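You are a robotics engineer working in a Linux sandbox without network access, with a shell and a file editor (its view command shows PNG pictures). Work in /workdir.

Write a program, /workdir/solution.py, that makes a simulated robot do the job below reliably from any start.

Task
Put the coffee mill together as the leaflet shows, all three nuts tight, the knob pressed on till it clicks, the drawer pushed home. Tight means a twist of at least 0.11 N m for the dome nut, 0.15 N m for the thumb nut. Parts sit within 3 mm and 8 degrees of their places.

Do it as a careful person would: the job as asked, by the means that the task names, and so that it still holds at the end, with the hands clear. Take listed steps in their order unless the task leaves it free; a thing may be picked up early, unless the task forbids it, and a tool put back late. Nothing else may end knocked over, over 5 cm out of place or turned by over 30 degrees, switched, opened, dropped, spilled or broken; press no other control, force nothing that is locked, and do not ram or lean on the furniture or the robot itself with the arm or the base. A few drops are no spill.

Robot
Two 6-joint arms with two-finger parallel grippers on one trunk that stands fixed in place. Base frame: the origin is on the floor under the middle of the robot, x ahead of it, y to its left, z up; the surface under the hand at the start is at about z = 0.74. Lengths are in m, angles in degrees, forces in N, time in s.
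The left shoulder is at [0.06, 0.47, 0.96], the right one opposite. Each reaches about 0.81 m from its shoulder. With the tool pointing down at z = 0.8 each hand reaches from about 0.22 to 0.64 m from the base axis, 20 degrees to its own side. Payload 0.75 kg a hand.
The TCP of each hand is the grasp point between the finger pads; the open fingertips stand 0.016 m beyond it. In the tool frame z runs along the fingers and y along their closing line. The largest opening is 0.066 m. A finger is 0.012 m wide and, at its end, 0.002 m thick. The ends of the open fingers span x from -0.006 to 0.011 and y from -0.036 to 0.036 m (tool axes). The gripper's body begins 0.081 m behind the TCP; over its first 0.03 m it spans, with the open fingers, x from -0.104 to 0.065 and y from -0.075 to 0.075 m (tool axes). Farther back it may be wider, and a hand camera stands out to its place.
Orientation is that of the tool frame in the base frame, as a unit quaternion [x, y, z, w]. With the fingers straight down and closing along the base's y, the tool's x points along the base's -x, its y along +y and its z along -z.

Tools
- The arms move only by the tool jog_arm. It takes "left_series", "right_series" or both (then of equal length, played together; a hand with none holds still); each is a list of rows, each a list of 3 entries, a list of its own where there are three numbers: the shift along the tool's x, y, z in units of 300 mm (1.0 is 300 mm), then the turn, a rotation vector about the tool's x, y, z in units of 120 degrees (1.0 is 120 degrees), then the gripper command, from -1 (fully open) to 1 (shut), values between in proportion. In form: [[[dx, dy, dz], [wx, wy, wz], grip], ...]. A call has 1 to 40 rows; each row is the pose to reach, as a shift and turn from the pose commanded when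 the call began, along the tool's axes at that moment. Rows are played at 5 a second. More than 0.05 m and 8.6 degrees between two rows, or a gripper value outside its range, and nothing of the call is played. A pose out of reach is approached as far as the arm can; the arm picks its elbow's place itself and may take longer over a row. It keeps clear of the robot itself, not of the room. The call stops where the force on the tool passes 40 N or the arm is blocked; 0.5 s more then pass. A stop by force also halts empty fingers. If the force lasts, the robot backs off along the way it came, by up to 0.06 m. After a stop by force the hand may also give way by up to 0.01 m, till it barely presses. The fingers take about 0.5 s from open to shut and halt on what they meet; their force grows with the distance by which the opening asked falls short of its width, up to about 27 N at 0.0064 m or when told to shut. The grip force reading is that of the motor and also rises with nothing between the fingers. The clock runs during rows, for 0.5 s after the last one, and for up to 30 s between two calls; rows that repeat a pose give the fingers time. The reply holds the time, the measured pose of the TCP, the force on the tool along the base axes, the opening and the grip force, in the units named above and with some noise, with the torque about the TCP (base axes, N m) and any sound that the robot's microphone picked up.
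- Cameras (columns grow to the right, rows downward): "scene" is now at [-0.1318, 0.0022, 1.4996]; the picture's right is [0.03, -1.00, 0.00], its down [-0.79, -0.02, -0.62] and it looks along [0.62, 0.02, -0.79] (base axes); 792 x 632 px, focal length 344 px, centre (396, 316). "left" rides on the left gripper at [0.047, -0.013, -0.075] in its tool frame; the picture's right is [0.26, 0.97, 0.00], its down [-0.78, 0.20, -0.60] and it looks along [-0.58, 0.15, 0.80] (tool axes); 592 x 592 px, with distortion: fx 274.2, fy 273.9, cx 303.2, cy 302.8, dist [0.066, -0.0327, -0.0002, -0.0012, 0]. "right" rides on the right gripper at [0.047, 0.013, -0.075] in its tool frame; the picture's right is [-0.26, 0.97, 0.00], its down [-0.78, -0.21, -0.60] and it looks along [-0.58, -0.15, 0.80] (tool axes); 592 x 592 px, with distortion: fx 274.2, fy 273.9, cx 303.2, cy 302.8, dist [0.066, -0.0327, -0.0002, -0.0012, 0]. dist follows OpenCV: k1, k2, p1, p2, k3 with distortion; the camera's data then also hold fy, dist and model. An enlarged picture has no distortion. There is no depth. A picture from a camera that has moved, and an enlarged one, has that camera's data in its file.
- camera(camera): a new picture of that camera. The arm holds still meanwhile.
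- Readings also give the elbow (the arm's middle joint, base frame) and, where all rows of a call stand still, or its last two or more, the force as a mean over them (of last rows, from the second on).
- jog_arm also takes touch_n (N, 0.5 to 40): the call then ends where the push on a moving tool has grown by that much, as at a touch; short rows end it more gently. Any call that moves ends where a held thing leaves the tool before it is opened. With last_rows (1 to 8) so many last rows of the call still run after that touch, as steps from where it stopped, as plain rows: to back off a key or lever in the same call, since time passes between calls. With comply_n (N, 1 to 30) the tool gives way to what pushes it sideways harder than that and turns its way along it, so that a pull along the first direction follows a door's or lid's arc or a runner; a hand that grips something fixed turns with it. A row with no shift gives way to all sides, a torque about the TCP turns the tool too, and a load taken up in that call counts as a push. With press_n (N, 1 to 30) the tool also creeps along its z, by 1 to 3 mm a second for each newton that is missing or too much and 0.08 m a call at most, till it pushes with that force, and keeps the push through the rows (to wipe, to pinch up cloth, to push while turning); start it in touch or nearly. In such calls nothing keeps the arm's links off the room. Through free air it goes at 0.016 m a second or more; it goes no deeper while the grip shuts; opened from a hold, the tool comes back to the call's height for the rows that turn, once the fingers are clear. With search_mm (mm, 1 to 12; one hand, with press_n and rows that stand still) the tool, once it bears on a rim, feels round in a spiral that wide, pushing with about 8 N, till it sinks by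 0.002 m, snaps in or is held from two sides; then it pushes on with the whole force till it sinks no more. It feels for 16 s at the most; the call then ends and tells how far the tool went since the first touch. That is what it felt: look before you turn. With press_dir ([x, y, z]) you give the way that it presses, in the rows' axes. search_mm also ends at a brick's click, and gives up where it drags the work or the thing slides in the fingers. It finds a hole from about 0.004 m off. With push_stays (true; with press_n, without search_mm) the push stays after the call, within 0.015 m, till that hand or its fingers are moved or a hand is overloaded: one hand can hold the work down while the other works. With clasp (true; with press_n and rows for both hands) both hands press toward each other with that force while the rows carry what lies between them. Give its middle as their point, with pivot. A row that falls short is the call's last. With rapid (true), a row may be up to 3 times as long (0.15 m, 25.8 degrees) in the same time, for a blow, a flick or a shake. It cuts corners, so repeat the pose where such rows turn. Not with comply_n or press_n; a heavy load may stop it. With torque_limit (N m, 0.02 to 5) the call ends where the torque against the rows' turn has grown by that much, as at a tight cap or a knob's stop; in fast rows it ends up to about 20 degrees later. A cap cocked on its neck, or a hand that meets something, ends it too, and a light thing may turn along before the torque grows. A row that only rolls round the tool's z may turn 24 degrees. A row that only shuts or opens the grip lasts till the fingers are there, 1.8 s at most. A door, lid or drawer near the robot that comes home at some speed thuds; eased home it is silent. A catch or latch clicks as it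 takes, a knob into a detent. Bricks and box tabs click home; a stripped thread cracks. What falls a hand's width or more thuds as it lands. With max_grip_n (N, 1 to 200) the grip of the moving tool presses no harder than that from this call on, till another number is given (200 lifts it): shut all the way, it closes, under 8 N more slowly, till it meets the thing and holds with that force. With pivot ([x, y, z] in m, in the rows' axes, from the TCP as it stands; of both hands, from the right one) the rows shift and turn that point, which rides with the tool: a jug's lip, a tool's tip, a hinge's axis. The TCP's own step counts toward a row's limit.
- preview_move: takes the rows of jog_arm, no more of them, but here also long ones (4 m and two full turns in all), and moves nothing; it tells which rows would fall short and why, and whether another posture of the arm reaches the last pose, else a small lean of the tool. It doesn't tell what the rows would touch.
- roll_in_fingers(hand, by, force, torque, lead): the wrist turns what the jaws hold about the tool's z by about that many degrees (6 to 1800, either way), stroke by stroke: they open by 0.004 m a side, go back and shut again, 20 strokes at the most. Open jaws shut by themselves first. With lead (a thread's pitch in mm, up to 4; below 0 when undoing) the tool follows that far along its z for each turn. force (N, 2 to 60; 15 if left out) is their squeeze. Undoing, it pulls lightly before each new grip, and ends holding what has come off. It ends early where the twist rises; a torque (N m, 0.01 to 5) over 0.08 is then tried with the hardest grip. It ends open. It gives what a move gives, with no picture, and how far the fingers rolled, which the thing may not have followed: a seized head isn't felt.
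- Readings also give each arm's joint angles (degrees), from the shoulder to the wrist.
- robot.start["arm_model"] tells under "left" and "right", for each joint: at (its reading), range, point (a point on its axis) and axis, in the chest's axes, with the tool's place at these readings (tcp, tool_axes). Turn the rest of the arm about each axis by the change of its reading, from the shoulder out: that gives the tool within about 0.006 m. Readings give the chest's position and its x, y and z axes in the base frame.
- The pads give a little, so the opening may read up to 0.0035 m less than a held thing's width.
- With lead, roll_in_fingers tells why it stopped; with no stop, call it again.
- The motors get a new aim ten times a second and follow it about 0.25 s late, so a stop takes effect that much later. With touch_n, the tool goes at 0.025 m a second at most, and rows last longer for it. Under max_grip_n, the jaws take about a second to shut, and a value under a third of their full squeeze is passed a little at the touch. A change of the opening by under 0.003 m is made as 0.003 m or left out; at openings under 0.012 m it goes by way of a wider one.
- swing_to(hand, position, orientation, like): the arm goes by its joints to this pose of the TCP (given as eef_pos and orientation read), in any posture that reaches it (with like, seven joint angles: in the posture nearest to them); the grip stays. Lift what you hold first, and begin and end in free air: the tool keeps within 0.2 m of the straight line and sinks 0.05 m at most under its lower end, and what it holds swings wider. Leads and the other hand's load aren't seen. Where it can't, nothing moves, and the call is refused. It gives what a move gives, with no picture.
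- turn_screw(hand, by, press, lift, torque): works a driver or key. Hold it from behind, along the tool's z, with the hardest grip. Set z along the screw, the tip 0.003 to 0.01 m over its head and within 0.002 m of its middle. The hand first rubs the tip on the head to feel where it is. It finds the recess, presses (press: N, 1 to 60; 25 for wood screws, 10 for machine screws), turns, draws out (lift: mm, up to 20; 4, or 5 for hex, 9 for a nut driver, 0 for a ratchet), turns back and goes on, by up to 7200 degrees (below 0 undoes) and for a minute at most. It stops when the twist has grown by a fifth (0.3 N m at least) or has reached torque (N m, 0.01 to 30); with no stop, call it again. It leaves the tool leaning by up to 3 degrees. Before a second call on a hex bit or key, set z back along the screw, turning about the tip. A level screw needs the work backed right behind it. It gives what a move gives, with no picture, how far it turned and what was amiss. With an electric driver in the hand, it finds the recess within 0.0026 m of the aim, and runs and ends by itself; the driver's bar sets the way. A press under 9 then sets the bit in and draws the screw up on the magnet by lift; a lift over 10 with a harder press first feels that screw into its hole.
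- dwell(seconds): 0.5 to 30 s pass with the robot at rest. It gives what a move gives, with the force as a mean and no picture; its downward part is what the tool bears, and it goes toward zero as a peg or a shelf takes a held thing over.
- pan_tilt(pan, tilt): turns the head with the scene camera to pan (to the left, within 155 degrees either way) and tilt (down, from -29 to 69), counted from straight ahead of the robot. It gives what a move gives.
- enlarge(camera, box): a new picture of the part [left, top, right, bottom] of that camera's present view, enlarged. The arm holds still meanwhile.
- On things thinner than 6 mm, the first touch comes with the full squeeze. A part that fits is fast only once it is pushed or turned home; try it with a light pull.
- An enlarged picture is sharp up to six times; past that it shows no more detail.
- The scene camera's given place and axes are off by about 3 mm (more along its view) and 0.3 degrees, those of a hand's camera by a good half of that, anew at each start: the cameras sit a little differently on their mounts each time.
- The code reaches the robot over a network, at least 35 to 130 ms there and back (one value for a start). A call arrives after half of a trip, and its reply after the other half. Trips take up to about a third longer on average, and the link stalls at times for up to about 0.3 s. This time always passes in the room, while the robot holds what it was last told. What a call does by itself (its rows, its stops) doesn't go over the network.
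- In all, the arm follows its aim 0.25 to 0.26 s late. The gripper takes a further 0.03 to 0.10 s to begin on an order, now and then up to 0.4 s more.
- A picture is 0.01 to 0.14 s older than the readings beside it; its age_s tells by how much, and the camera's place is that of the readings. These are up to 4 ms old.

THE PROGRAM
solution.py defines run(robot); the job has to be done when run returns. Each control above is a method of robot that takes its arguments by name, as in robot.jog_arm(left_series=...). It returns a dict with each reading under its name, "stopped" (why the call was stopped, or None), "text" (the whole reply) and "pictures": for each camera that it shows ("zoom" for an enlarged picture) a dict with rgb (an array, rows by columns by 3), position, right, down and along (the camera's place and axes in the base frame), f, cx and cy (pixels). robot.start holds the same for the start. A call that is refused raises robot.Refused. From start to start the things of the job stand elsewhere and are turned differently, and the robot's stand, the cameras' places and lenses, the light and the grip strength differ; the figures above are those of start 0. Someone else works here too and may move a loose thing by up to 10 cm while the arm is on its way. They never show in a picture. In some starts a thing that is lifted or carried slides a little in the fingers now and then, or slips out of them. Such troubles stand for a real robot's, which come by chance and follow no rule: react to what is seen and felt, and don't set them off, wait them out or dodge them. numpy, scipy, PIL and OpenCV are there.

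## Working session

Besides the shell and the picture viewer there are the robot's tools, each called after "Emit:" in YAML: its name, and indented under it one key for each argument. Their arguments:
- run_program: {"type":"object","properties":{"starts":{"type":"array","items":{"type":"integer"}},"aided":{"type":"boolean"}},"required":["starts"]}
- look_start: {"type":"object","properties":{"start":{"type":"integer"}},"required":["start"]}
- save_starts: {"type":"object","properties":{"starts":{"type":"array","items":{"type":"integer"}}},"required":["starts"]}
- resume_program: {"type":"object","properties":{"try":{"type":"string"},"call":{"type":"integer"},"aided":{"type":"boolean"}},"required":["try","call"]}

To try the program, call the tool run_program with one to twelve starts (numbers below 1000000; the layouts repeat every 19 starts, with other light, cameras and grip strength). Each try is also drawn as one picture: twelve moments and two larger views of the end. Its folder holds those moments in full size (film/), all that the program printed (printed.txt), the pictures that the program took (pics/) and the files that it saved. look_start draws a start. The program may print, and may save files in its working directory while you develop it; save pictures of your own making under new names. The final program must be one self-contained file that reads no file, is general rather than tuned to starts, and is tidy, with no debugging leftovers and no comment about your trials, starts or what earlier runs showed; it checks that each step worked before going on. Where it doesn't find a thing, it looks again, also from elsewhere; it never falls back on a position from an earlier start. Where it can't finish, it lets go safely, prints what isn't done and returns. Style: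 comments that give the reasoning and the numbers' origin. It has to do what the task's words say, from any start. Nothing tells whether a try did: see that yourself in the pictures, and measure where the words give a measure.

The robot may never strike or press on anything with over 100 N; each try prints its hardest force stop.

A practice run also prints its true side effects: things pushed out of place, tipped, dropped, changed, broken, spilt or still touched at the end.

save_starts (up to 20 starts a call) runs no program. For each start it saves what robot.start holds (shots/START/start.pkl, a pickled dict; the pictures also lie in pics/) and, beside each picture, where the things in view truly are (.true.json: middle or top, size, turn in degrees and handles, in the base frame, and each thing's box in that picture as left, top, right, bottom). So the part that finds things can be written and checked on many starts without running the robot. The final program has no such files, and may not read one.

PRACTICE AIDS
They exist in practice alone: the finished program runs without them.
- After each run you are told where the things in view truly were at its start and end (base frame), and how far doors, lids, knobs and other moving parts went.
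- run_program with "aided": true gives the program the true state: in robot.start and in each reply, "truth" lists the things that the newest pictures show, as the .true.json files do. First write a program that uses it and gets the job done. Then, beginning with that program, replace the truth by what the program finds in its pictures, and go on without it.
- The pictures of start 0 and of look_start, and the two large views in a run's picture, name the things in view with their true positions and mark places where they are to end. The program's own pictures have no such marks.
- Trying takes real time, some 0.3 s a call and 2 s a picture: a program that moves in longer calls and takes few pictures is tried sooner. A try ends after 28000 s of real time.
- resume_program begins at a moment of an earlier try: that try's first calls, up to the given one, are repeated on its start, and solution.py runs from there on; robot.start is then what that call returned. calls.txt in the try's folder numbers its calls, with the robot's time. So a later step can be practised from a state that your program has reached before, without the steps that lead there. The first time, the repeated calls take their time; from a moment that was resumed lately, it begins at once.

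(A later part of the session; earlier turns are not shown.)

```bash
cd /workdir; cat src/d_parts.py src/i_spot.py src/l_run.py
```

```text
# ---------------------------------------------------------------- the parts and the hand
# All sizes were measured by fitting these models to close pictures. Each part's origin is the
# middle of its underside as it sits in the mill.

def with_opening(s):
    return s.line((-29, -62, 11), (-29, -62, 45.3)).line((-29, -62, 45.3), (29, -62, 45.3)).line((29, -62, 45.3), (29, -62, 11))


def case_shape():
    """x runs along the studs; the drawer's opening faces -y."""
    s = Shape(1.5).rectangle(-86, 86, -66, 66, 80).rectangle(-86, 86, -66, 66, 72.5)
    s.rectangle(-23.6, 23.6, -23.6, 23.6, 80).rectangle(-16, 16, -16, 16, 72).circle(10.3, 72.3)
    s.rectangle(-87.6, 87.6, -67.4, 67.4, 6.5).block(-87.6, 87.6, -67.4, 67.4, 0, 6.5)
    with_opening(s).block(-82, 82, -62, 62, 6.5, 72)
    for side in (-1, 1):
        s.block(23.6 * side, 86 * side, -66, 66, 72.5, 80).block(-25, 25, 23.6 * side, 66 * side, 72.5, 80)
        s.drum(3, 80, 3, 92, (70 * side, 0), (True, False)).circle(2.1, 93, (70 * side, 0))
        s.line((82 * side, -62, 8), (82 * side, -62, 72)).line((82 * side, 62, 8), (82 * side, 62, 72))
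    return s


def cone_shape():
    s = Shape(0.7).drum(4, 0, 4, 12, rims=(True, False)).drum(13.9, 14.8, 6.85, 32.2).drum(3.95, 32.2, 3.95, 92.6)
    return s.block(-2.7, 2.7, -2.7, 2.7, 92.6, 102.7).drum(2.5, 103, 2.5, 111, rims=(False, False)).circle(1.6, 112)


def square_shape():
    """The square on the cone burr's shaft. Only the crank cares how it is turned."""
    s = Shape(0.3)
    for a, b in product((-1, 1), repeat=2):
        s.line((2.8 * a, 0, 103), (2.8 * a, 2.4 * b, 103)).line((0, 2.8 * a, 103), (2.4 * b, 2.8 * a, 103))
        s.line((2.65 * a, 2.65 * b, 93.5), (2.65 * a, 2.65 * b, 102))
        s.line((2.8 * a, 0, 92.6), (2.8 * a, 2.4 * b, 92.6)).line((0, 2.8 * a, 92.6), (2.4 * b, 2.8 * a, 92.6))
    return s.block(-2.7, 2.7, -2.7, 2.7, 92.6, 102.7).solid([(x, y, z) for x, y in product((-1.8, 1.8), repeat=2) for z in (103, 112)])


def hopper_shape():
    """x runs along the ears, y along the bridge that carries the middle ring."""
    s = Shape(1.0).drum(25, 0, 25, 14, rims=(True, False)).drum(25, 14, 41, 38, rims=(False, True), wall=3.5)
    s.circle(37.5, 38).drum(11, 29, 11, 38, rims=(False, True)).circle(7.7, 38)
    for a, b in product((-1, 1), repeat=2):
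        s.line((3.2 * a, 11 * b, 38), (3.2 * a, 36 * b, 38))
        s.line((24 * a, 10.5 * b, 3), (81 * a, 10.5 * b, 3)).line((24 * a, 10.5 * b, 0), (81 * a, 10.5 * b, 0))
        s.line((81 * a, 0, 3), (81 * a, 10.5 * b, 3))
    s.circle(4, 3, (70, 0)).circle(4, 3, (-70, 0))
    return s.block(-81, 81, -10.5, 10.5, 0, 3).block(-3.2, 3.2, -36, 36, 33, 38)


def crank_shape():
    """x runs from the hub to the pin."""
    s = Shape(0.7).box(-8.8, 8.8, -8.8, 8.8, 0, 10).rectangle(-3.5, 3.5, -3.5, 3.5, 10)
    s.box(8.8, 65, -5.3, 5.3, 0, 8).drum(8.7, 0, 8.7, 10, (72, 0))
    return s.drum(3.3, 10, 3.3, 23.5, (72, 0), (True, False)).circle(2.4, 25, (72, 0))


def drawer_shape():
    """The origin is under the back of the front panel; the box runs along +y."""
    s = Shape(1.0).box(-28.3, 28.3, 0, 86.5, 0, 33).rectangle(-24.3, 24.3, 0, 82.5, 33)
    return s.box(-33, 33, -7.4, 0, 0, 40).block(-9, 9, -25, -7.4, 11, 29)


def knob_shape():
    s = Shape().drum(11, 0, 11, 14.4).drum(11, 14.4, 13.5, 18.8, rims=(False, True))
    return s.drum(13.5, 18.8, 14, 29, rims=(False, True)).drum(14, 29, 9, 34, rims=(False, True))


def finger_shape():
    """The finger on the tool's +y side, with y counted from its pad."""
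    s = Shape(1.0).line((7.3, 0, 15.6), (-0.9, -0.1, 15.3)).line((-0.9, -0.1, 15.3), (-24.8, 6.5, -50.5))
    s.line((8.2, 3.2, 15.5), (16.4, 19.7, -24))
    s.solid([*product((-6, 11), (0, 3), (16,)), *product((-16, 17), (1, 20), (-24,)),
             *product((-27, 25), (6, 27), (-58,))])
    return s.block(-27, 25, 2, 30, -81, -58)


SQUARE = square_shape()
OPENING = with_opening(Shape(1.5))
FINGER = finger_shape()
# The gripper's body as the task gives it, the hand camera before it and the wrist behind it.
HAND = Shape().block(-104, 65, -75, 75, -111, -81).block(32, 66, -28, 28, -81, -61).block(-104, 50, -50, 50, -230, -111)
FOREARM = Shape().block(-35, 35, -35, 35, -30, 310)  # from the elbow along z
PAD = np.array([2, 0, 11]) * MM  # the middle of the fingers' last centimetre
TIPS = np.array([2, 0, 16]) * MM

ALL_ROUND = range(0, 360, 15)
TILTS = (-30, -15, 0, 10, 20, 30, 40, 48)  # beyond 48 degrees the gripper's body meets the table
Grip = namedtuple("Grip", "tool width")


def grips(site, width, turns=ALL_ROUND, tilts=TILTS, pad=PAD):
    """Tool poses in a part's frame that put the pads on both sides of site (mm). The closing line is
    level: along y, turned about z. The fingers point down, tilted about that line. With the usual
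    tilts the site is raised, so that the fingertips stay as high as they are when upright."""
    found = []
    for turn, tilt in product(turns, tilts):
        tool = spin(z=turn * DEG) @ spin(y=np.pi - tilt * DEG) @ shift(*-pad)
        dip = -carry(tool, FINGER.corners)[:, 2].min() - 5 * MM if tilts is TILTS else 0
        found.append(Grip(shift(*np.array(site) * MM + dip * UP) @ tool, width * MM))
    return found


class Kind:
    """A sort of thing. period is the turn about z after which it is the same again, 0 if it is round.
    mark = (colour, radius, point) names a patch of colour by which it is first spotted. leans are the
    turns about y, from upright, in which it can rest on the table. holds are its grips when it stands
    upright, lying_holds those when it does not."""

    def __init__(self, name, shape, period, mark, holds=(), leans=(0,), lying_holds=()):
        self.name, self.shape, self.period = name, shape, period * DEG
        self.colour, self.patch, self.mark = mark[0], mark[1] * MM, np.array(mark[2]) * MM
        self.grips, self.lying_grips = holds, lying_holds
        rests = [spin(y=lean * DEG) for lean in leans]
        self.rests = [shift(z=-carry(rest, shape.corners)[:, 2].min()) @ rest for rest in rests]

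    def grips_at(self, p):
        return self.grips if upright(p) else self.lying_grips or self.grips


def all_sides(height, width):
    """Grips for a part that lies on its side or on its head, with the closing line along its y."""
    return grips((0, 0, height), width, (0, 180), range(-180, 180, 10))


# The case is held between the wall of its recess and the long edge of its top.
CASE = Kind("case", case_shape(), 360, ("brown", 45, (0, 0, 80)),
            [grip for y in (-44.8, 44.8) for grip in grips((0, y, 79), 42.4, (0, 180))])
CONE = Kind("cone burr", cone_shape(), 0, ("dull", 10, (0, 0, 20)),
            grips((0, 0, 50), 7.9, tilts=range(-60, 91, 10)), (0, 96.5), all_sides(50, 7.9))
RING = Kind("ring burr", Shape(0.7).box(-23, 23, -23, 23, 0, 8).drum(20, 8, 20, 22).circle(16.4, 22), 90,
            ("grey", 20, (0, 0, 14)), grips((0, 0, 16), 40), (0, 102, 180), all_sides(4, 46))
HOPPER = Kind("hopper", hopper_shape(), 180, ("brown", 30, (0, 0, 25)),
              grips((0, 0, 34), 22, (60, 75, 90, 105, 120, 240, 255, 270, 285, 300)))
# A nut is turned about the tool's z, so it has to be held on that axis.
ON_AXIS = PAD * [0, 1, 1]
THUMB_NUT = Kind("thumb nut", Shape().drum(7.2, 0, 7.2, 8, rims=(True, False)).drum(10.45, 8, 10.45, 22).circle(4.1, 22), 0,
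                 ("brass", 8, (0, 0, 17)), grips((0, 0, 16), 20.9, pad=ON_AXIS), (0, 90, 180), all_sides(14, 20.9))
BUSH = Kind("bush", Shape().drum(6.9, 0, 6.9, 9, rims=(True, False)).drum(11, 9, 11, 18).circle(5.05, 18), 0,
            ("brass", 8, (0, 0, 15)), grips((0, 0, 15), 22), (0, 90, 180), all_sides(13, 22))
SPRING = Kind("spring", Shape().drum(7.4, 0.8, 7.4, 14.2).circle(4.5, 14.2), 0,
              ("grey", 6, (0, 0, 9)), grips((0, 0, 9), 14.8), (0, 90), all_sides(8, 14.8))
COLLAR = Kind("collar", Shape(rough=0.5).drum(15.55, 0, 15.55, 9).circle(5, 9), 0, ("black", 12, (0, 0, 6)), grips((0, 0, 7), 31.4))
CRANK = Kind("crank", crank_shape(), 360, ("black", 25, (36, 0, 5)), grips((0, 0, 7), 17.6, (0, 180)))
DOME_NUT = Kind("dome nut", Shape().drum(12, 0, 12, 9.5).drum(12, 9.5, 11, 13, rims=(False, True)).block(-4, 4, -4, 4, 13, 15),
                0, ("grey", 9, (0, 0, 13)), grips((0, 0, 7.5), 24, pad=ON_AXIS), (0, 90, 180), all_sides(6, 24))
KNOB = Kind("knob", knob_shape(), 0, ("red", 12, (0, 0, 19)), grips((0, 0, 25), 27.8), (0, 82, 180), all_sides(24, 27.8))
DRAWER = Kind("drawer", drawer_shape(), 360, ("brown", 16, (0, -4, 33)),
              grips((0, 24, 25), 56.6, (90, 270)) + grips((0, -3.7, 35), 7.4, (0, 180)))
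# What only stands in the way: the block that the parts came on, with its pegs, and the leaflet on its stand.
BLOCK = Kind("parts block", Shape(1.5).box(-70, 70, -24, 24, 0, 14).block(-60, 60, -5, 5, 14, 24), 180, ("grey", 35, (0, 0, 14)))
LEAFLET = Kind("leaflet", Shape(4).loop((-210, -97, 1), (210, -97, 1), (210, 44, 263), (-210, 44, 263))
               .solid([(x, *yz) for x in (-210, 210) for yz in ((-97, 0), (44, 263), (96, 0))]), 360, ("grey", 110, (0, -25, 130)))


# ---------------------------------------------------------------- the work spot

LEAD_IN = 0.035  # how far above the first touch a part is measured and lined up
# A thumb nut's fingers pass the hopper only within this turn of closing across the ear, camera outward.
THUMB_AZIMUTHS, THUMB_STROKE, DOME_STROKE = np.array([-6, 0, 6]) * DEG, 33 * DEG, 44 * DEG
DRAWER_HOME = shift(0, -0.062, 0.01)  # in the case's frame
DRAWER_DEPTH, DRAWER_LEFT, DRAWER_RUN_UP = 0.0865, 0.04, 0.022  # its box; what the push does of that; the way before the mouth
DRAWER_GRIPS = grips((0, 24, 27), 56.6, (90,), (28, 34, 40))  # leaning back so as to clear the hopper; the camera faces the case
# The open fingertips on the drawer's front, each side of its knob, with the hand leaning away from the case.
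DRAWER_PUSHES = grips((0, -7.4, 18), 20, (90,), (36, 42, 48), TIPS - (5 * MM, 0, 0))
KNOB_PRESSES = grips((0, 0, 34), 0, tilts=(0, 15), pad=TIPS)


def nut_tools(x, z, turns):
    """Upright tool poses at a place in the case's frame, with the camera outward and turned from there."""
    return np.array([standing(x, 0, z, turn + np.pi * (x > 0)) @ spin(y=np.pi) for turn in turns])


def least_effort(arm, cases, *stages):
    """For each pose of the case, the mean effort over the stages with the best of the tool poses that each lists."""
    return np.mean([Hands.effort(arm, cases[:, None] @ tools, LEAD_IN) for tools in stages], 0).min(1)


def drawer_slant(arm, cases):
    """The share of the drawer's way that runs away from an arm's shoulder, for any array of the case's poses.
    It is taken at the wrist, which is 0.19 m before the case's middle while the drawer goes in."""
    outward = (cases @ shift(y=-0.19))[..., :2, 3] - arm.links.shoulder[:2]
    return (outward * cases[..., :2, 1]).sum(-1) / np.linalg.norm(outward, axis=-1)


def drawer_effort(arm, cases):
    """How hard an arm finds it to put the drawer in and push it home. That is done by a swing of the waist."""
    holds, pushes = (DRAWER_HOME @ np.array([grip.tool for grip in grips]) for grips in (DRAWER_GRIPS, DRAWER_PUSHES))
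    return (least_effort(arm, cases, shift(y=-DRAWER_DEPTH - DRAWER_RUN_UP) @ holds, shift(y=-DRAWER_LEFT) @ holds)
            + least_effort(arm, cases, shift(y=-DRAWER_LEFT - 0.02) @ pushes, pushes) / 2 + (drawer_slant(arm, cases) / 0.18) ** 2)


def level(goal, p):
    """The pose p slid over the table to the place and yaw of goal."""
    return nudged(p, np.r_[goal[:2, 3] - p[:2, 3], 0, 0, 0, wrap(yaw_of(goal) - yaw_of(p))])


class WorkSpot:
    """The arms reach down only onto a small part of the table, so the case is brought there first."""

    def __init__(self, hands):
        self.hands, self.bench, self.survey = hands, hands.bench, hands.survey
        self.case = self.bench.the(CASE)

    def costs(self, spots):
        """How hard the job is with the case at each of the spots. The nuts need the hand upright;
        the other parts should be in reach of both hands."""
        def strokes(x, z, turns, stroke):
            stages = [nut_tools(x, z, turns + way * stroke) for way in (-1, 0, 1)]
            return np.min([least_effort(arm, spots, *stages) for arm in arms], 0)

        arms = self.bench.arms
        costs = sum(strokes(x, 0.111, THUMB_AZIMUTHS, THUMB_STROKE) for x in (-0.07, 0.07))
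        costs += strokes(0, 0.185, np.arange(0, 360, 30) * DEG, DOME_STROKE)
        # The opening had best face the hand that reaches the drawer: the finished mill hinders a handover.
        drawer = self.bench.the(DRAWER).local
        tools = (np.eye(4) if drawer is None else drawer) @ np.array([grip.tool for grip in DRAWER.grips])
        costs += np.min([drawer_effort(arm, spots) + min(Hands.effort(arm, tools, HOVER).min() / 3, 4) for arm in arms], 0)
        small = shift(z=0.176) @ np.array([grip.tool for grip in SPRING.grips])
        return costs + sum(np.minimum(least_effort(arm, spots, small), 3) for arm in arms)

    def runway_free(self, spot):
        """Whether the drawer can be lined up before the case without moving what is not the mill's."""
        drawer = spot @ DRAWER_HOME @ shift(y=-DRAWER_DEPTH - DRAWER_RUN_UP)
        fixed = [thing.piece for thing in self.bench.placed if not thing.kind.grips]
        return gap_between([(DRAWER.shape, drawer), (HAND, drawer @ DRAWER_GRIPS[0].tool)], fixed, 0.015) >= 0.015

    def sweep(self, goal):
        """Poses of the case as it is slid, with some more for the 15 degrees that it lags in a turn."""
        lag = spin(z=np.clip(-offset(self.case.pose, goal)[5], -15 * DEG, 15 * DEG))
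        return [(CASE.shape, p @ turn) for p in between(self.case.pose, goal, 6) for turn in (np.eye(4), lag)]

    def in_the_way(self, goal):
        sweep = self.sweep(goal)
        return [thing for thing in self.bench.placed if thing is not self.case and (
            gap_between([thing.piece], sweep[-2:-1], 0.03) < 0.03 or gap_between([thing.piece], sweep, 0.015) < 0.015)]

    @staticmethod
    def grown(spot, thing):
        """The tall parts that will be on the case at a spot by the time that a thing is needed."""
        count = 0 if thing.kind is CONE else 3 if thing.kind in (KNOB, DRAWER) else 2
        return [(kind.shape, spot @ shift(z=z)) for kind, z in ((CONE, 0.06), (HOPPER, 0.08), (CRANK, 0.152))[:count]]

    def make_room(self):
        """Move the parts away that no hand could get at once the mill has grown beside them."""
        for thing in self.bench.placed:
            if thing.kind.grips and thing is not self.case and norm(offset(thing.pose, self.case.pose)[:2]) < 0.28:
                grown = self.grown(self.case.pose, thing)
                target = Target([thing.pose], grips=thing.kind.grips_at(thing.pose), shun=grown + [self.case.piece])
                if self.hands.plan(thing, None, target, 4, alone=True) is None and self.hands.plan(thing, None, target._replace(shun=()), 4, alone=True):
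                    self.hands.set_aside(thing, shun=grown)

    def slide_plan(self, goal):
        """A grip with which one arm can slide the case all the way to goal, or None."""
        here = self.case.pose
        plan = self.hands.plan(self.case, here, Target([goal]), alone=True)
        if plan is not None:
            overshoot = spin(z=np.clip(offset(here, goal)[5], -20 * DEG, 20 * DEG))
            tools = np.array([here, *between(here, goal, 8), goal @ overshoot]) @ plan.grip.tool
            postures = plan.arm.links.inverse(tools)
            if np.isfinite(plan.arm.strain(tools)).all() and np.abs(np.diff(postures, axis=0)).max() < 90 * DEG:
                return plan
        return None

    def choose(self, slack):
        """How to slide the case next, and what is in the way; None if it stands within slack of the best."""
        def on_table(spot, margin):
            return self.survey.on_table(carry(spot, CASE.shape.corners), margin).all()

        here = self.case.pose
        spots = [standing(x, y, TABLE, (end + yaw) * DEG) for x in np.arange(0.3, 0.43, 0.02) for y in np.arange(-0.15, 0.151, 0.03)
                 for end in (0, 180) for yaw in range(-45, 46, 15)]
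        spots = np.array([spot for spot in spots if on_table(spot, 0.003) and self.runway_free(spot)])
        costs = self.costs(spots)
        if self.costs(here[None])[0] < costs.min() + slack and self.runway_free(here):
            return None
        costs += [3 * norm(step[:3]) + 0.4 * norm(step[3:]) for step in (offset(here, spot) for spot in spots)]
        # Where no arm can do it in one go, the case goes part of the way first.
        for share in ([1] * 6, [1, 1, 1, 0, 0, 0.5], [1, 1, 1, 0, 0, 0], [0.5] * 6):
            choices = []
            for index in np.argsort(costs)[:40]:
                if costs[index] > min([costs.min() + 2.5] + [cost for cost, *_ in choices]):
                    break
                goal = nudged(here, offset(here, spots[index]) * share)
                plan = self.slide_plan(goal)
                if plan is not None and on_table(goal, -0.015):
                    blockers = self.in_the_way(goal)
                    if all(thing.kind.grips for thing in blockers):
                        choices.append((costs[index] + 0.7 * len(blockers), plan, blockers))
            if choices:
                return min(choices, key=lambda choice: choice[0])[1:]
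        raise Trouble("no arm can move the case within reach")

    def place_case(self):
        """Slide the case to the work spot. It is too heavy to be lifted."""
        case = self.case
        for count in range(6):
            self.bench.face_case()
            choice = self.choose(1.5 + 0.7 * count)
            if choice is None:
                return self.make_room()
            plan, blockers = choice
            print('slide', plan.arm.side, plan.goal[:3, 3] / MM, yaw_of(plan.goal) / DEG, [t.kind.name for t in blockers])  # dev
            for thing in blockers:
                self.hands.set_aside(thing, self.sweep(plan.goal), self.grown(plan.goal, thing))
            self.hands.pick(case, plan)
            for _ in range(3):
                # The case turns less than the hand, so it is measured and the rest is made up.
                plan.arm.line(level(plan.goal, case.pose) @ inv(case.local), 0.06)
                if self.bench.measure([self.bench.snap(plan.arm)], [Doubt(case, 2, (1, 1, 8), PAD)])[case] < 0.5:
                    raise Trouble("the case slipped from the jaws")
                if abs(offset(case.pose, plan.goal)[5]) < 4 * DEG:
                    break
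            self.hands.release(case)
            case.local = standing(*case.local[:2, 3], TABLE, yaw_of(case.local))
            self.hands.close_look(plan.arm, case, 5)
        raise Trouble("the case does not get within reach")


# ---------------------------------------------------------------- the job

class Job:
    TRIES = 6  # for each step

    def __init__(self, robot):
        self.bench = Bench(robot)
        self.survey = Survey(self.bench)
        self.hands = Hands(self.bench, self.survey)
        self.spot, self.mill = WorkSpot(self.hands), Mill(self.hands)
        self.nuts = Nuts(self.mill)

    def steps(self):
        """The leaflet's steps in their order. Each checks its own result, and can be begun again."""
        def parts(*kinds):
            return [(f"the {kind.name} put in", partial(self.mill.add, kind)) for kind in kinds]

        return [("the parts found", self.look_round), ("the case set within reach", self.spot.place_case),
                *parts(CONE, RING, HOPPER),
                ("the first thumb nut tight", partial(self.nuts.thumb_nut, 0)),
                ("the second thumb nut tight", partial(self.nuts.thumb_nut, 1)),
                *parts(BUSH, SPRING, COLLAR, CRANK),
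                ("the dome nut tight", self.nuts.dome_nut), ("the knob pressed on", self.mill.press_knob),
                ("the drawer pushed home", self.mill.push_drawer)]

    def look_round(self):
        for arm in self.bench.arms:
            arm.hold()
        self.survey.overview()
        self.bench.calibrate()
        self.survey.look_behind(self.survey.blind_spots())

    def clear_hands(self):
        """Set down what a hand still holds, note what it has lost, and take the hands out of the work."""
        # The hand that leans most may be under the other one.
        for arm in sorted(self.bench.arms, key=lambda arm: lean_of(arm.pose)):
            arm.hold()
            thing = next((thing for thing in self.bench.things if thing.parent is arm), None)
            if thing is None:
                if not self.bench.parked(arm):
                    self.hands.let_go(arm)
            elif thing.kind is CASE:
                self.hands.release(thing)
            elif arm.gap > 3 * MM:
                if thing.kind is DRAWER:
                    self.mill.back_out(thing)
                self.bench.retreat(arm, HOVER)
                self.hands.set_aside(thing)
            else:
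                # What slipped out over its seat may have dropped into it.
                seats = [seat for seat in self.mill.seats.get(thing.kind, []) if norm(offset(seat.pose(), thing.pose)[:2]) < 0.01]
                if seats:
                    seats[0].assume(thing, seats[0].rest)
                else:
                    thing.parent = thing.local = None
                self.hands.let_go(arm)

    def recover(self):
        self.clear_hands()
        self.survey.overview()
        self.survey.look_behind(self.survey.blind_spots())

    def attempt(self, step):
        """Tells whether a step came off."""
        for count in range(self.TRIES):
            try:
                if count:
                    self.recover()
                step()
                return True
            except (Trouble, self.bench.robot.Refused) as trouble:
                print(f"Trouble: {trouble}.")
        return False

    def finish(self):
        self.clear_hands()
        for arm in self.bench.arms:
            self.bench.park(arm)

    def run(self, first=0):
        steps = self.steps()[first:]
        while steps and self.attempt(steps[0][1]):
            self.mill.checkpoint(f's{len(self.steps()) - len(steps) + 1:02d}')  # dev
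            steps.pop(0)
        self.attempt(self.finish)
        print("Not done: " + ", ".join(name for name, _ in steps) + "." if steps else "The mill is put together.")


def run(robot):
    Job(robot).run()
```

```bash
cd /workdir; cat src/f_bench.py src/k_nuts.py
```

```text
# ---------------------------------------------------------------- what the robot knows

class Thing:
    """A thing on the table, in a hand or in the mill. local is its pose in its parent's frame."""

    def __init__(self, kind, local=None):
        self.kind, self.local, self.parent = kind, local, None

    @property
    def pose(self):
        return self.local if self.parent is None else self.parent.pose @ self.local

    @property
    def piece(self):
        return self.kind.shape, self.pose

    @property
    def corners(self):
        return carry(self.pose, self.kind.shape.corners)

    def attach(self, parent):
        self.local = self.pose if parent is None else inv(parent.pose) @ self.pose
        self.parent = parent

    def rides_on(self, other):
        return self is other or self.parent is other or isinstance(self.parent, Thing) and self.parent.rides_on(other)


class Doubt:
    """How far a thing may be from where it is believed: shifts in mm and turns in degrees about
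    the pivot, all in its parent's frame."""

    def __init__(self, thing, shifts, turns, pivot=None):
        self.thing, self.pivot = thing, pivot
        six = np.r_[np.ones(3) * shifts * MM, np.ones(3) * turns * DEG]
        self.axes, self.spread = np.eye(6)[six > 0], six[six > 0]

    def local(self, x):
        return nudged(self.thing.local, x @ self.axes, self.pivot)


class Bench:
    """The things and the arms: measures them, and moves the arms clear of them."""

    # The robot's own platform overhangs the table, and a wall stands close on its right.
    PLATFORM_X, PLATFORM_Z, WALL_Y = 0.185, 0.83, -0.6

    def __init__(self, robot):
        self.robot = robot
        self.arms = [Arm(robot, side) for side in ("left", "right")]
        self.things = []
        self.scene_error = np.eye(4)  # takes the scene camera's places to the hands'
        self.facing = 0.0  # the evidence that the drawer's opening is on the side where it is believed to be

    def the(self, kind):
        return next(thing for thing in self.things if thing.kind is kind)

    def tell(self, reply):
        for arm in self.arms:
            arm.note(reply)

    @property
    def placed(self):
        return [thing for thing in self.things if thing.local is not None]

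    def other(self, arm):
        return self.arms[arm is self.arms[0]]

    # -------- measuring

    def snap(self, arm, points=None):
        """A picture by the hand camera, enlarged round the points if there are any."""
        if points is None:
            picture = Picture(self.robot.camera(camera=arm.side)["pictures"][arm.side])
        else:
            pixels = arm.lens.pixels(carry(inv(arm.pose @ arm.mount), points))
            # Enlarging by more than six shows no more detail.
            size = int(np.clip(np.ptp(pixels, axis=0).max() + 16, arm.lens.size[0] / 6, arm.lens.size[0]))
            corner = np.clip((pixels.min(0) + pixels.max(0) - size) / 2, 0, arm.lens.size - size).astype(int)
            box = [*corner.tolist(), *(corner + size).tolist()]
            picture = Picture(self.robot.enlarge(camera=arm.side, box=box)["pictures"]["zoom"])
        arm.settle(picture.given @ inv(arm.given_mount))
        other = self.other(arm)
        picture.pose, picture.fingers = arm.pose @ arm.mount, arm.pieces(arm.pose, arm.gap)[:2] + other.pieces(other.pose, other.gap)
        return picture

    def measure(self, pictures, doubts):
        """Fit the doubted things, with all that rides on them, to the pictures. Tells for each of them
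        what share of its edges was found."""
        ends = np.cumsum([len(doubt.spread) for doubt in doubts])
        slots = {doubt.thing: (doubt, slice(end - len(doubt.spread), end)) for doubt, end in zip(doubts, ends)}
        spread = np.concatenate([doubt.spread for doubt in doubts])

        def where(thing, x):
            local = slots[thing][0].local(x[slots[thing][1]]) if thing in slots else thing.local
            return local if thing.parent is None else where(thing.parent, x) @ local

        sights = {thing: [] for thing in self.placed if any(thing.rides_on(root) for root in slots)}
        for picture in pictures:
            back = inv(picture.pose)
            places = {thing: lambda x, thing=thing, back=back: back @ where(thing, x) for thing in self.placed}
            hands = [(shape, lambda x, at=back @ at: at, 0.3 * MM) for shape, at in picture.fingers]
            for thing, own in sights.items():
                screens = [(t.kind.shape, place, 0.4 * MM) for t, place in places.items() if t is not thing]
                view = picture.coarse(thing.pose[:3, 3], thing.kind.shape.rough)
                own.append(Sight(view, thing.kind.shape, places[thing], screens + hands))
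        x = np.zeros(len(spread))
        for root, (_, slot) in slots.items():
            riders = [sight for thing, own in sights.items() if thing.rides_on(root) for sight in own]
            x = search(riders, x, np.diag(spread)[slot])
        x, _ = refine(sum(sights.values(), []), x, spread)
        self.fitted(pictures, sights, x, slots)  # dev
        for thing, (doubt, slot) in slots.items():
            thing.local = doubt.local(x[slot])
        found = {thing: np.average([s.support for s in own], weights=[len(s.points) + 1e-6 for s in own])
                 for thing, own in sights.items()}
        if found.get(self.the(CASE), 0) > 0.6:
            self.see_opening(pictures[0])
        return found

    def sight(self, picture, shape, at, but=(), solid=True):
        """The edges that a shape at a pose would show past the hands and all things but some."""
        back = inv(picture.pose)
        screens = [(other, lambda x, there=back @ there: there, -0.5 * MM) for other, there in self.obstacles(*but) + picture.fingers]
        sight = Sight(picture, shape, lambda x: back @ at, screens, solid)
        sight.sample(NONE)
        return sight

    def hidden(self, picture, shape, at):
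        bare = Sight(picture, shape, lambda x: inv(picture.pose) @ at)
        bare.sample(NONE)
        return len(self.sight(picture, shape, at).points) < 0.7 * len(bare.points) + 1

    def see_opening(self, picture):
        """The case's two long walls differ only by the opening. Weigh what the picture shows of them."""
        for sign, turn in ((1, 0), (-1, np.pi)):
            sight = self.sight(picture, OPENING, self.the(CASE).pose @ spin(z=turn), solid=False)
            self.facing += sign * len(sight.points) * (sight.likeness(NONE, 2)[0] - 0.35)
            if len(sight.points): print('  opening', sign, len(sight.points), sight.likeness(NONE, 2)[0].round(2), round(self.facing))  # dev

    def face_case(self):
        """Turn the case's frame about if the opening has shown up on the other side."""
        case = self.the(CASE)
        if self.facing < 0:
            self.facing, case.local = -self.facing, case.local @ spin(z=np.pi)
            for thing in self.things:
                if thing.parent is case:
                    thing.local = spin(z=np.pi) @ thing.local

    def evidence(self, picture, shape, places, but):
        """How much a picture speaks for a shape at each of the poses; 0 where it would be hidden."""
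        sights = [self.sight(picture, shape, at, [but]) for at in places]
        moves = np.array(list(product((-3, 0, 3), repeat=2)))
        return np.array([len(sight.points) * (sight.likeness(NONE, 2, moves).max() - 0.3) for sight in sights])

    # -------- keeping clear

    def obstacles(self, *but):
        return [thing.piece for thing in self.placed if not any(thing.rides_on(other) for other in but)]

    def clearance(self, arm, q, gap, obstacles, enough):
        """Room round an arm with its load: to the table, and to everything else."""
        pieces = arm.body(q, gap)
        pieces += [(thing.kind.shape, arm.links.forward(q) @ thing.local) for thing in self.things if thing.parent is arm]
        x, y, z = np.vstack([carry(at, shape.corners) for shape, at in pieces]).T
        room = min(np.maximum(x - self.PLATFORM_X, z - self.PLATFORM_Z).min(), y.min() - self.WALL_Y, enough)
        return z.min() - TABLE, gap_between(pieces, obstacles, room)

    def travel(self, arm, tool, alone=True):
        """Take an arm to a tool pose by its joints, raised as far as it takes to pass over everything.
        It always ends by lowering, which leaves the shoulder ready for a descent."""
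        other = self.other(arm)
        if alone:
            self.park(other)
        first, last = arm.posture, arm.reach(tool)
        obstacles = self.obstacles(arm) + other.body(other.posture, other.gap)

        def room(q):
            return min(self.clearance(arm, q, max(arm.gap, arm.opening), obstacles, 0.03))

        def leg(a, b, wanted):
            """The postures between a and b, 3 degrees apart in the main joints, if they all have that room."""
            path = np.linspace(a, b, int(np.abs((b - a) * [1, 1, 1, 0.5, 0.5, 0.25]).max() / DEG / 3) + 2)
            return list(path) if all(room(q) > wanted for q in path[1:]) else None

        def lifts(q, wanted, least):
            """Ways up from a posture: straight where the arm reaches that, and by the shoulder alone."""
            tops = [(rise, top) for rise in (0, 0.03, 0.07, 0.12, 0.18)[least:] for top in (
                arm.links.inverse(shift(z=rise) @ arm.links.forward(q)), q + arm.SHOULDER * rise / 0.42)[:1 + (rise > 0)]]
            ways = [(rise, leg(q, top, wanted)) for rise, top in tops if arm.links.margin(top - arm.zero) > 0 or not rise]
            return [(rise, way) for rise, way in ways if way]

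        # On the way across, the arm may be up to 20 mm off its path.
        ends = room(first) - 0.004, room(last) - 0.004
        for wanted in (0.025, 0.012, min(0.006, *ends)):
            ways = product(lifts(first, min(wanted, ends[0]), 0), lifts(last, min(wanted, ends[1]), 1))
            for (_, up), (_, down) in sorted(ways, key=lambda way: (way[0][0] + way[1][0]) * (1 if wanted > 0.01 else -1)):
                across = leg(up[-1], down[-1], wanted)
                if across:
                    return arm.follow(up[1:] + across[1:-1] + down[::-1])
        raise Trouble(f"no free way for the {arm.side} arm")

    def retreat(self, arm, least=0.02):
        """Go straight up till the hand and its load are well clear of everything."""
        obstacles = self.obstacles(arm)
        for height in np.arange(least, 0.17, 0.01):
            q = arm.links.inverse(shift(z=height) @ arm.pose)
            if np.isnan(q).any() or min(self.clearance(arm, q, arm.OPEN, obstacles, 0.02)) >= 0.02:
                break
        arm.rise(height)

    @staticmethod
    def withdraw(arm):
        """Draw the fingers back along their length."""
        arm.line(arm.pose @ shift(z=-0.05), 0.06)

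    @staticmethod
    def parking(arm):
        """High up beside the work, where the hand hides nothing from the scene camera."""
        return standing(0.4, 0.43 * np.sign(arm.links.shoulder[1]), TABLE + 0.31) @ spin(y=np.pi)

    def parked(self, arm):
        return norm(offset(arm.pose, self.parking(arm)) * [1, 1, 1, 0.1, 0.1, 0.1]) < 0.05

    def park(self, arm):
        if not self.parked(arm):
            self.travel(arm, self.parking(arm), alone=False)

    def viewpoint(self, arm, point, distance, turn=0.0, tilt=20 * DEG):
        """A tool pose that points at point from a distance, or a little more if there is no room, with
        its azimuth about turn off the line from the shoulder and about that tilt. None if there is none."""
        way = point - arm.links.shoulder
        wishes = sorted(product(np.arange(-90, 91, 15) * DEG, np.arange(-20, 61, 10) * DEG),
                        key=lambda w: 0.5 * (w[0] - turn) ** 2 + (w[1] - tilt) ** 2)
        obstacles = self.obstacles(arm)
        for more, (azimuth, lean) in product((0, 0.03, 0.06), wishes):
            tool = standing(*point, np.arctan2(way[1], way[0]) + azimuth) @ spin(y=np.pi - lean) @ shift(z=-distance - more)
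            if arm.strain(tool) < 2.5 and min(self.clearance(arm, arm.reach(tool), arm.OPEN, obstacles, 0.04)) > 0.03:
                return tool
        return None

    # -------- calibration

    def calibrate(self):
        """The joints read up to a few degrees wrong, by the same amount throughout. Each hand looks at
        the case from three sides; the offsets are those that make all views agree that it stands
        level on the table, near where the scene camera saw it."""
        case = self.the(CASE)
        seen, views = case.local, []
        for arm in self.arms:
            count = 0
            for turn, tilt in ((0, 25), (45, 15), (-45, 30), (0, 10), (20, 40)):
                tool = self.viewpoint(arm, carry(case.local, [0, 0, 0.08]), 0.15, turn * DEG, tilt * DEG)
                if count == 3 or tool is None:
                    break
                self.travel(arm, tool)
                picture, before = self.snap(arm), case.local
                wrist = carry(arm.pose, [0, 0, -arm.links.hand])
                doubt = Doubt(case, 4, 1.0, carry(before, [0, 0, 0.08])) if count else Doubt(case, 6, 3, wrist)
                support = self.measure([picture], [doubt])[case]
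                found, case.local = inv(arm.pose) @ case.local, before
                if support > 0.6:
                    count += 1
                    views.append((arm, arm.read, arm.joints, found))
                    case.local = self.solve_offsets(views, seen)
            if count < 2:
                raise Trouble(f"the {arm.side} camera does not make out the case")
        self.scene_error = shift(*offset(seen, case.local)[:2])
        for thing in self.placed:
            if thing is not case:
                thing.local = self.scene_error @ thing.local

    def solve_offsets(self, views, seen):
        def case_at(x):
            return nudged(seen, np.r_[x[12:14], 0, 0, 0, x[14]])

        def errors(x):
            zeros = dict(zip(self.arms, x[:12].reshape(2, 6)))
            misses = [offset(case_at(x), arm.corrected(read, joints, zeros[arm]) @ found)
                      for arm, read, joints, found in views]
            # A view is good to about 1 mm and 0.35 degrees.
            return np.r_[x / spread, np.ravel(np.array(misses) / ([MM] * 3 + [0.35 * DEG] * 3))]

        spread = np.r_[np.tile([0.5, 0.5, 0.5, 3, 3, 3], 2) * DEG, 7 * MM, 7 * MM, DEG]
        result = least_squares(errors, np.zeros(15), x_scale=spread, loss="soft_l1", f_scale=2)
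        print('calib', (result.x[:12] / DEG).round(2), (result.x[12:14] / MM).round(1), result.fun[15:].reshape(-1, 6)[-1].round(1))  # dev
        for arm, zero in zip(self.arms, result.x[:12].reshape(2, 6)):
            arm.zero = zero
            arm.settle(arm.read)
        return case_at(result.x)


# ---------------------------------------------------------------- the nuts

class NutHand:
    """An upright hand round a nut that sits on its thread. It turns the nut in strokes, from -stroke to
    stroke about its azimuth in the case's frame. The threads are right-handed, with 1 mm of pitch."""

    FAST = 23 * DEG  # the robot's limit for a row that only rolls is 24 degrees
    LIGHT = 4.5 * MM  # this squeeze gives two thirds of the full grip
    # The task asks for 0.11 and 0.15 N m. The reading is up to 0.06 off, and the pads slip at about 0.3.
    TWIST = 0.22
    SEATED = 3.5 * MM  # a nut starts 6 to 7 mm above its seat; seen from above, its height is up to 2.5 mm off

    def __init__(self, mill, nut, seat, arm, azimuth, stroke):
        self.mill, self.nut, self.seat, self.arm, self.azimuth, self.stroke = mill, nut, seat, arm, azimuth, stroke
        self.grip = next(grip for grip in nut.kind.grips if lean_of(grip.tool) > 179 * DEG)
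        self.loose = self.grip.width + 7 * MM
        self.trim = np.zeros(3)  # makes up for the arm's sinking while the wrist rocks
        mill.bench.travel(arm, shift(z=HOVER) @ self.tool())
        self.look()
        arm.opening = self.loose + 3 * MM
        if arm.creep(self.tool(), fine=15 * MM, pace=3 * MM) > 4 * MM:
            raise Trouble(f"the fingers met something above the {nut.kind.name}")

    def tool(self):
        axes = self.mill.case.pose @ spin(z=self.azimuth) @ spin(y=np.pi)
        return pose(axes, carry(self.nut.pose, self.grip.tool[:3, 3]))

    def look(self):
        """Measure how far the nut still is above its seat."""
        self.seat.assume(self.nut, (inv(self.seat.pose()) @ self.nut.pose)[2, 3])
        if self.mill.see(self.arm, self.nut.corners, Doubt(self.nut, (0.3, 0.3, 1), 0))[self.nut] < 0.4:
            raise Trouble(f"the {self.nut.kind.name} is not on its thread")
        self.mill.compare(self.nut)  # dev
        return self.seat.height(self.nut)

    def middle(self):
        """The command that holds the hand round the nut, in the middle of its stroke."""
        return shift(*self.trim) @ self.arm.at_ease(self.arm.reach(self.tool()))

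    def sweep(self, first, last, pace, opening):
        middle = self.middle()
        return [(middle @ spin(z=angle), opening) for angle in np.linspace(first, last, int(abs(last - first) / pace) + 2)]

    def roll(self, angle):
        """Turn the open hand to an angle of its stroke."""
        self.arm.jog(*zip(*self.sweep(yaw_of(inv(self.middle()) @ self.arm.command), angle, self.FAST, self.loose)))
        return self.arm

    def turn(self, span, pace, squeeze, count=1, **options):
        """Strokes through the angle span, at pace a row, with the jaws asked that much narrower than the
        nut. Tells the twist that the nut bore at the end, infinite if that stopped the hand."""
        arm = self.roll(-span / 2)
        self.trim = np.clip(self.trim + 0.6 * arm.miss(self.tool(), ON_AXIS), -6 * MM, 6 * MM)
        print('hand', arm.miss(self.tool(), ON_AXIS) / MM, 'trim', self.trim / MM)  # dev
        idle = arm.twist
        rows = self.sweep(-span / 2, span / 2, pace, self.grip.width - squeeze)
        rows += (self.sweep(span / 2, -span / 2, self.FAST, self.loose) + rows) * (count - 1)
        arm.jog(*zip(*rows[:40]), **options)
        twist = np.inf if "torque" in arm.stopped else 0 if arm.stopped else arm.twist
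        print('turn', round(twist, 2), 'idle', round(idle, 2), round(arm.gap / MM, 1), arm.force, round(yaw_of(inv(self.middle()) @ arm.read) / DEG))  # dev
        arm.set_opening(self.loose)
        return twist

    def run_down(self):
        """Spin the nut down with a light grip, till it resists or gets no lower. Tells its height."""
        height = self.seat.height(self.nut)
        for _ in range(10):
            # Five strokes take it down by about 0.7 mm.
            for _ in range(3):
                resists = self.turn(2 * self.stroke, self.FAST, self.LIGHT, 5, torque_limit=0.12) > 0.13
                if resists:
                    break
                self.nut.local = shift(z=-0.6 * MM) @ self.nut.local
            before, height = height, self.look()
            if resists and height < self.SEATED or before - height < 0.5 * MM and not resists:
                break
        return height

    def tighten(self, span):
        """Run the nut down, then turn it slowly with the full grip till it has twice borne the twist."""
        for _ in range(5):
            if self.run_down() < self.SEATED:
                firm = (self.turn(span, 2.5 * DEG, self.grip.width, torque_limit=self.TWIST) > self.TWIST for _ in range(5))
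                if any(firm) and any(firm) and self.look() < self.SEATED:
                    return
        raise Trouble(f"the {self.nut.kind.name} does not get tight")

    def turn_crank(self, direction, back):
        """Turn the shaft by the dome nut till the crank points that way in the case's frame. It goes
        clockwise, which cannot undo the nut, unless the other way is shorter than back."""
        for _ in range(20):
            self.mill.see_crank(self.roll(angle) for angle in (0, self.stroke, -self.stroke))
            self.look()
            left = (yaw_of(inv(self.mill.case.pose) @ self.mill.crank.pose) - direction + back) % (2 * np.pi) - back
            print('crank left', round(left / DEG))  # dev
            if abs(left) <= 10 * DEG:
                return
            self.turn(np.clip(left, -2 * self.stroke, 2 * self.stroke), 7 * DEG, self.LIGHT)
        raise Trouble("the crank does not turn")

    def leave(self):
        self.arm.hold()
        self.mill.hands.let_go(self.arm, self.nut)


class Nuts:
    """Puts the nuts on and tightens them."""

    # The shaft turns freely, so the other hand holds the crank. Its open jaws come from outside, nearly level
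    # so as to pass under the first hand, and reach 18 mm past the crank's pin on both sides.
    HOLDS = grips((0, 0, 0), 28, (0,), (-60, -70, -80), np.array([2, 0, -2]) * MM)
    # The crank's end hangs 10 mm low till the nut is down. The fingers cover it in both places.
    CRANK_END, APPROACH = np.array([72, 0, 2]) * MM, 0.05

    def __init__(self, mill):
        self.mill, self.bench, self.hands = mill, mill.bench, mill.hands

    def azimuths(self, nut, seat, stroke, azimuths):
        """The ways in which a hand can stand over a nut and make its strokes, as (effort, arm, azimuth)."""
        place = carry(seat.pose(seat.rest), [0, 0, 0.02])
        tools = np.array([[pose(self.mill.case.pose @ spin(z=azimuth + turn) @ spin(y=np.pi), place)
                           for turn in (-stroke, 0, stroke)] for azimuth in azimuths])
        ways = [(effort, arm, azimuth) for arm in self.bench.arms
                for effort, azimuth in zip(self.hands.effort(arm, tools, LEAD_IN).mean(1), azimuths) if effort < np.inf]
        if not ways:
            raise Trouble(f"no hand reaches the {nut.kind.name} upright")
        return sorted(ways, key=lambda way: way[0])

    def thumb_nut(self, number):
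        seat = self.mill.seats[THUMB_NUT][number]
        nuts = [nut for nut in self.bench.placed if nut.kind is THUMB_NUT]
        nuts = [nut for nut in nuts if nut.parent is None or norm(offset(nut.pose, seat.pose())[:2]) < 0.02]
        if not nuts:
            raise Trouble("a thumb nut is not to be seen")
        nut = min(nuts, key=lambda nut: norm(offset(nut.pose, seat.pose())[:2]))
        self.mill.put_in(nut, seat)
        outward = np.pi * (seat.local[0, 3] > 0)
        _, arm, azimuth = self.azimuths(nut, seat, THUMB_STROKE, outward + THUMB_AZIMUTHS)[0]
        hand = NutHand(self.mill, nut, seat, arm, azimuth, THUMB_STROKE)
        # Pads that slip for longer roll the hand off the nut.
        hand.tighten(28 * DEG)
        hand.leave()

    def plan_hold(self, nut, seat):
        """Which hand turns the dome nut at which azimuth, and in which direction and how the other one holds
        the crank. It has to be on the side away from the robot's trunk."""
        case, crank, choices = self.mill.case, self.mill.crank, []
        directions = np.arange(-90, 91, 5) * DEG - yaw_of(case.pose)
        for effort, arm, azimuth in self.azimuths(nut, seat, DOME_STROKE, np.arange(0, 360, 30) * DEG):
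            holder = self.bench.other(arm)
            for direction, hold in product(directions, self.HOLDS):
                tool = pose(case.pose @ spin(z=direction), crank.pose[:3, 3]) @ shift(*self.CRANK_END) @ hold.tool
                tools = np.array([tool, tool @ shift(z=-self.APPROACH)])
                choices.append((effort + holder.strain(tools).mean(), arm, azimuth, direction, hold, tools))
        choices = sorted((choice for choice in choices if choice[0] < np.inf), key=lambda choice: choice[0])
        obstacles = self.bench.obstacles(crank)
        for room, (cost, arm, azimuth, direction, hold, tools) in product((0.015, 0.008, 0.002), choices):
            holder = self.bench.other(arm)
            over = pose(case.pose @ spin(z=azimuth) @ spin(y=np.pi), carry(seat.pose(), [0, 0, 0.018]))
            swept = sum((arm.body(arm.links.inverse(over @ spin(z=turn)), 0.032) for turn in np.linspace(-1, 1, 5) * DOME_STROKE), [])
            if all(min(self.bench.clearance(holder, holder.reach(tool), hold.width, obstacles + swept, room)) >= room for tool in tools):
                print('hold', round(cost, 1), arm.side, round(azimuth / DEG), round(direction / DEG), round(180 - lean_of(hold.tool) / DEG), room)  # dev
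                return arm, azimuth, direction, hold
        raise Trouble("no hand can hold the crank")

    def dome_nut(self):
        def holding():
            end = carry(standing(*crank.pose[:3, 3], yaw_of(crank.pose)), self.CRANK_END)
            return pose(self.mill.case.pose @ spin(z=direction), end) @ hold.tool

        nut, seat, crank = self.bench.the(DOME_NUT), self.mill.seats[DOME_NUT][0], self.mill.crank
        self.bench.face_case()
        if nut.parent is seat.parent:
            self.mill.find_crank()
        self.mill.put_in(nut, seat)
        self.mill.checkpoint('dome_on')  # dev
        arm, azimuth, direction, hold = self.plan_hold(nut, seat)
        hand, holder = NutHand(self.mill, nut, seat, arm, azimuth, DOME_STROKE), self.bench.other(arm)
        hand.turn_crank(direction, 10 * DEG)
        holder.opening = hold.width
        self.bench.travel(holder, holding() @ shift(z=-self.APPROACH), alone=False)
        if self.bench.measure([self.bench.snap(holder)], self.mill.doubts())[crank] < 0.4:
            raise Trouble("the crank is not where it was seen")
        if holder.creep(holding(), way=holding()[:3, 2], fine=20 * MM, pace=4 * MM) > 5 * MM:
            raise Trouble("the fingers met the crank's end")
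        holder.hold()
        # The play of the square and of the holding hand takes up half of a stroke.
        hand.tighten(2 * DOME_STROKE)
        self.bench.withdraw(holder)
        self.bench.park(holder)
        # In the leaflet the crank points along the case's x.
        hand.turn_crank(0, 90 * DEG)
        hand.leave()
```

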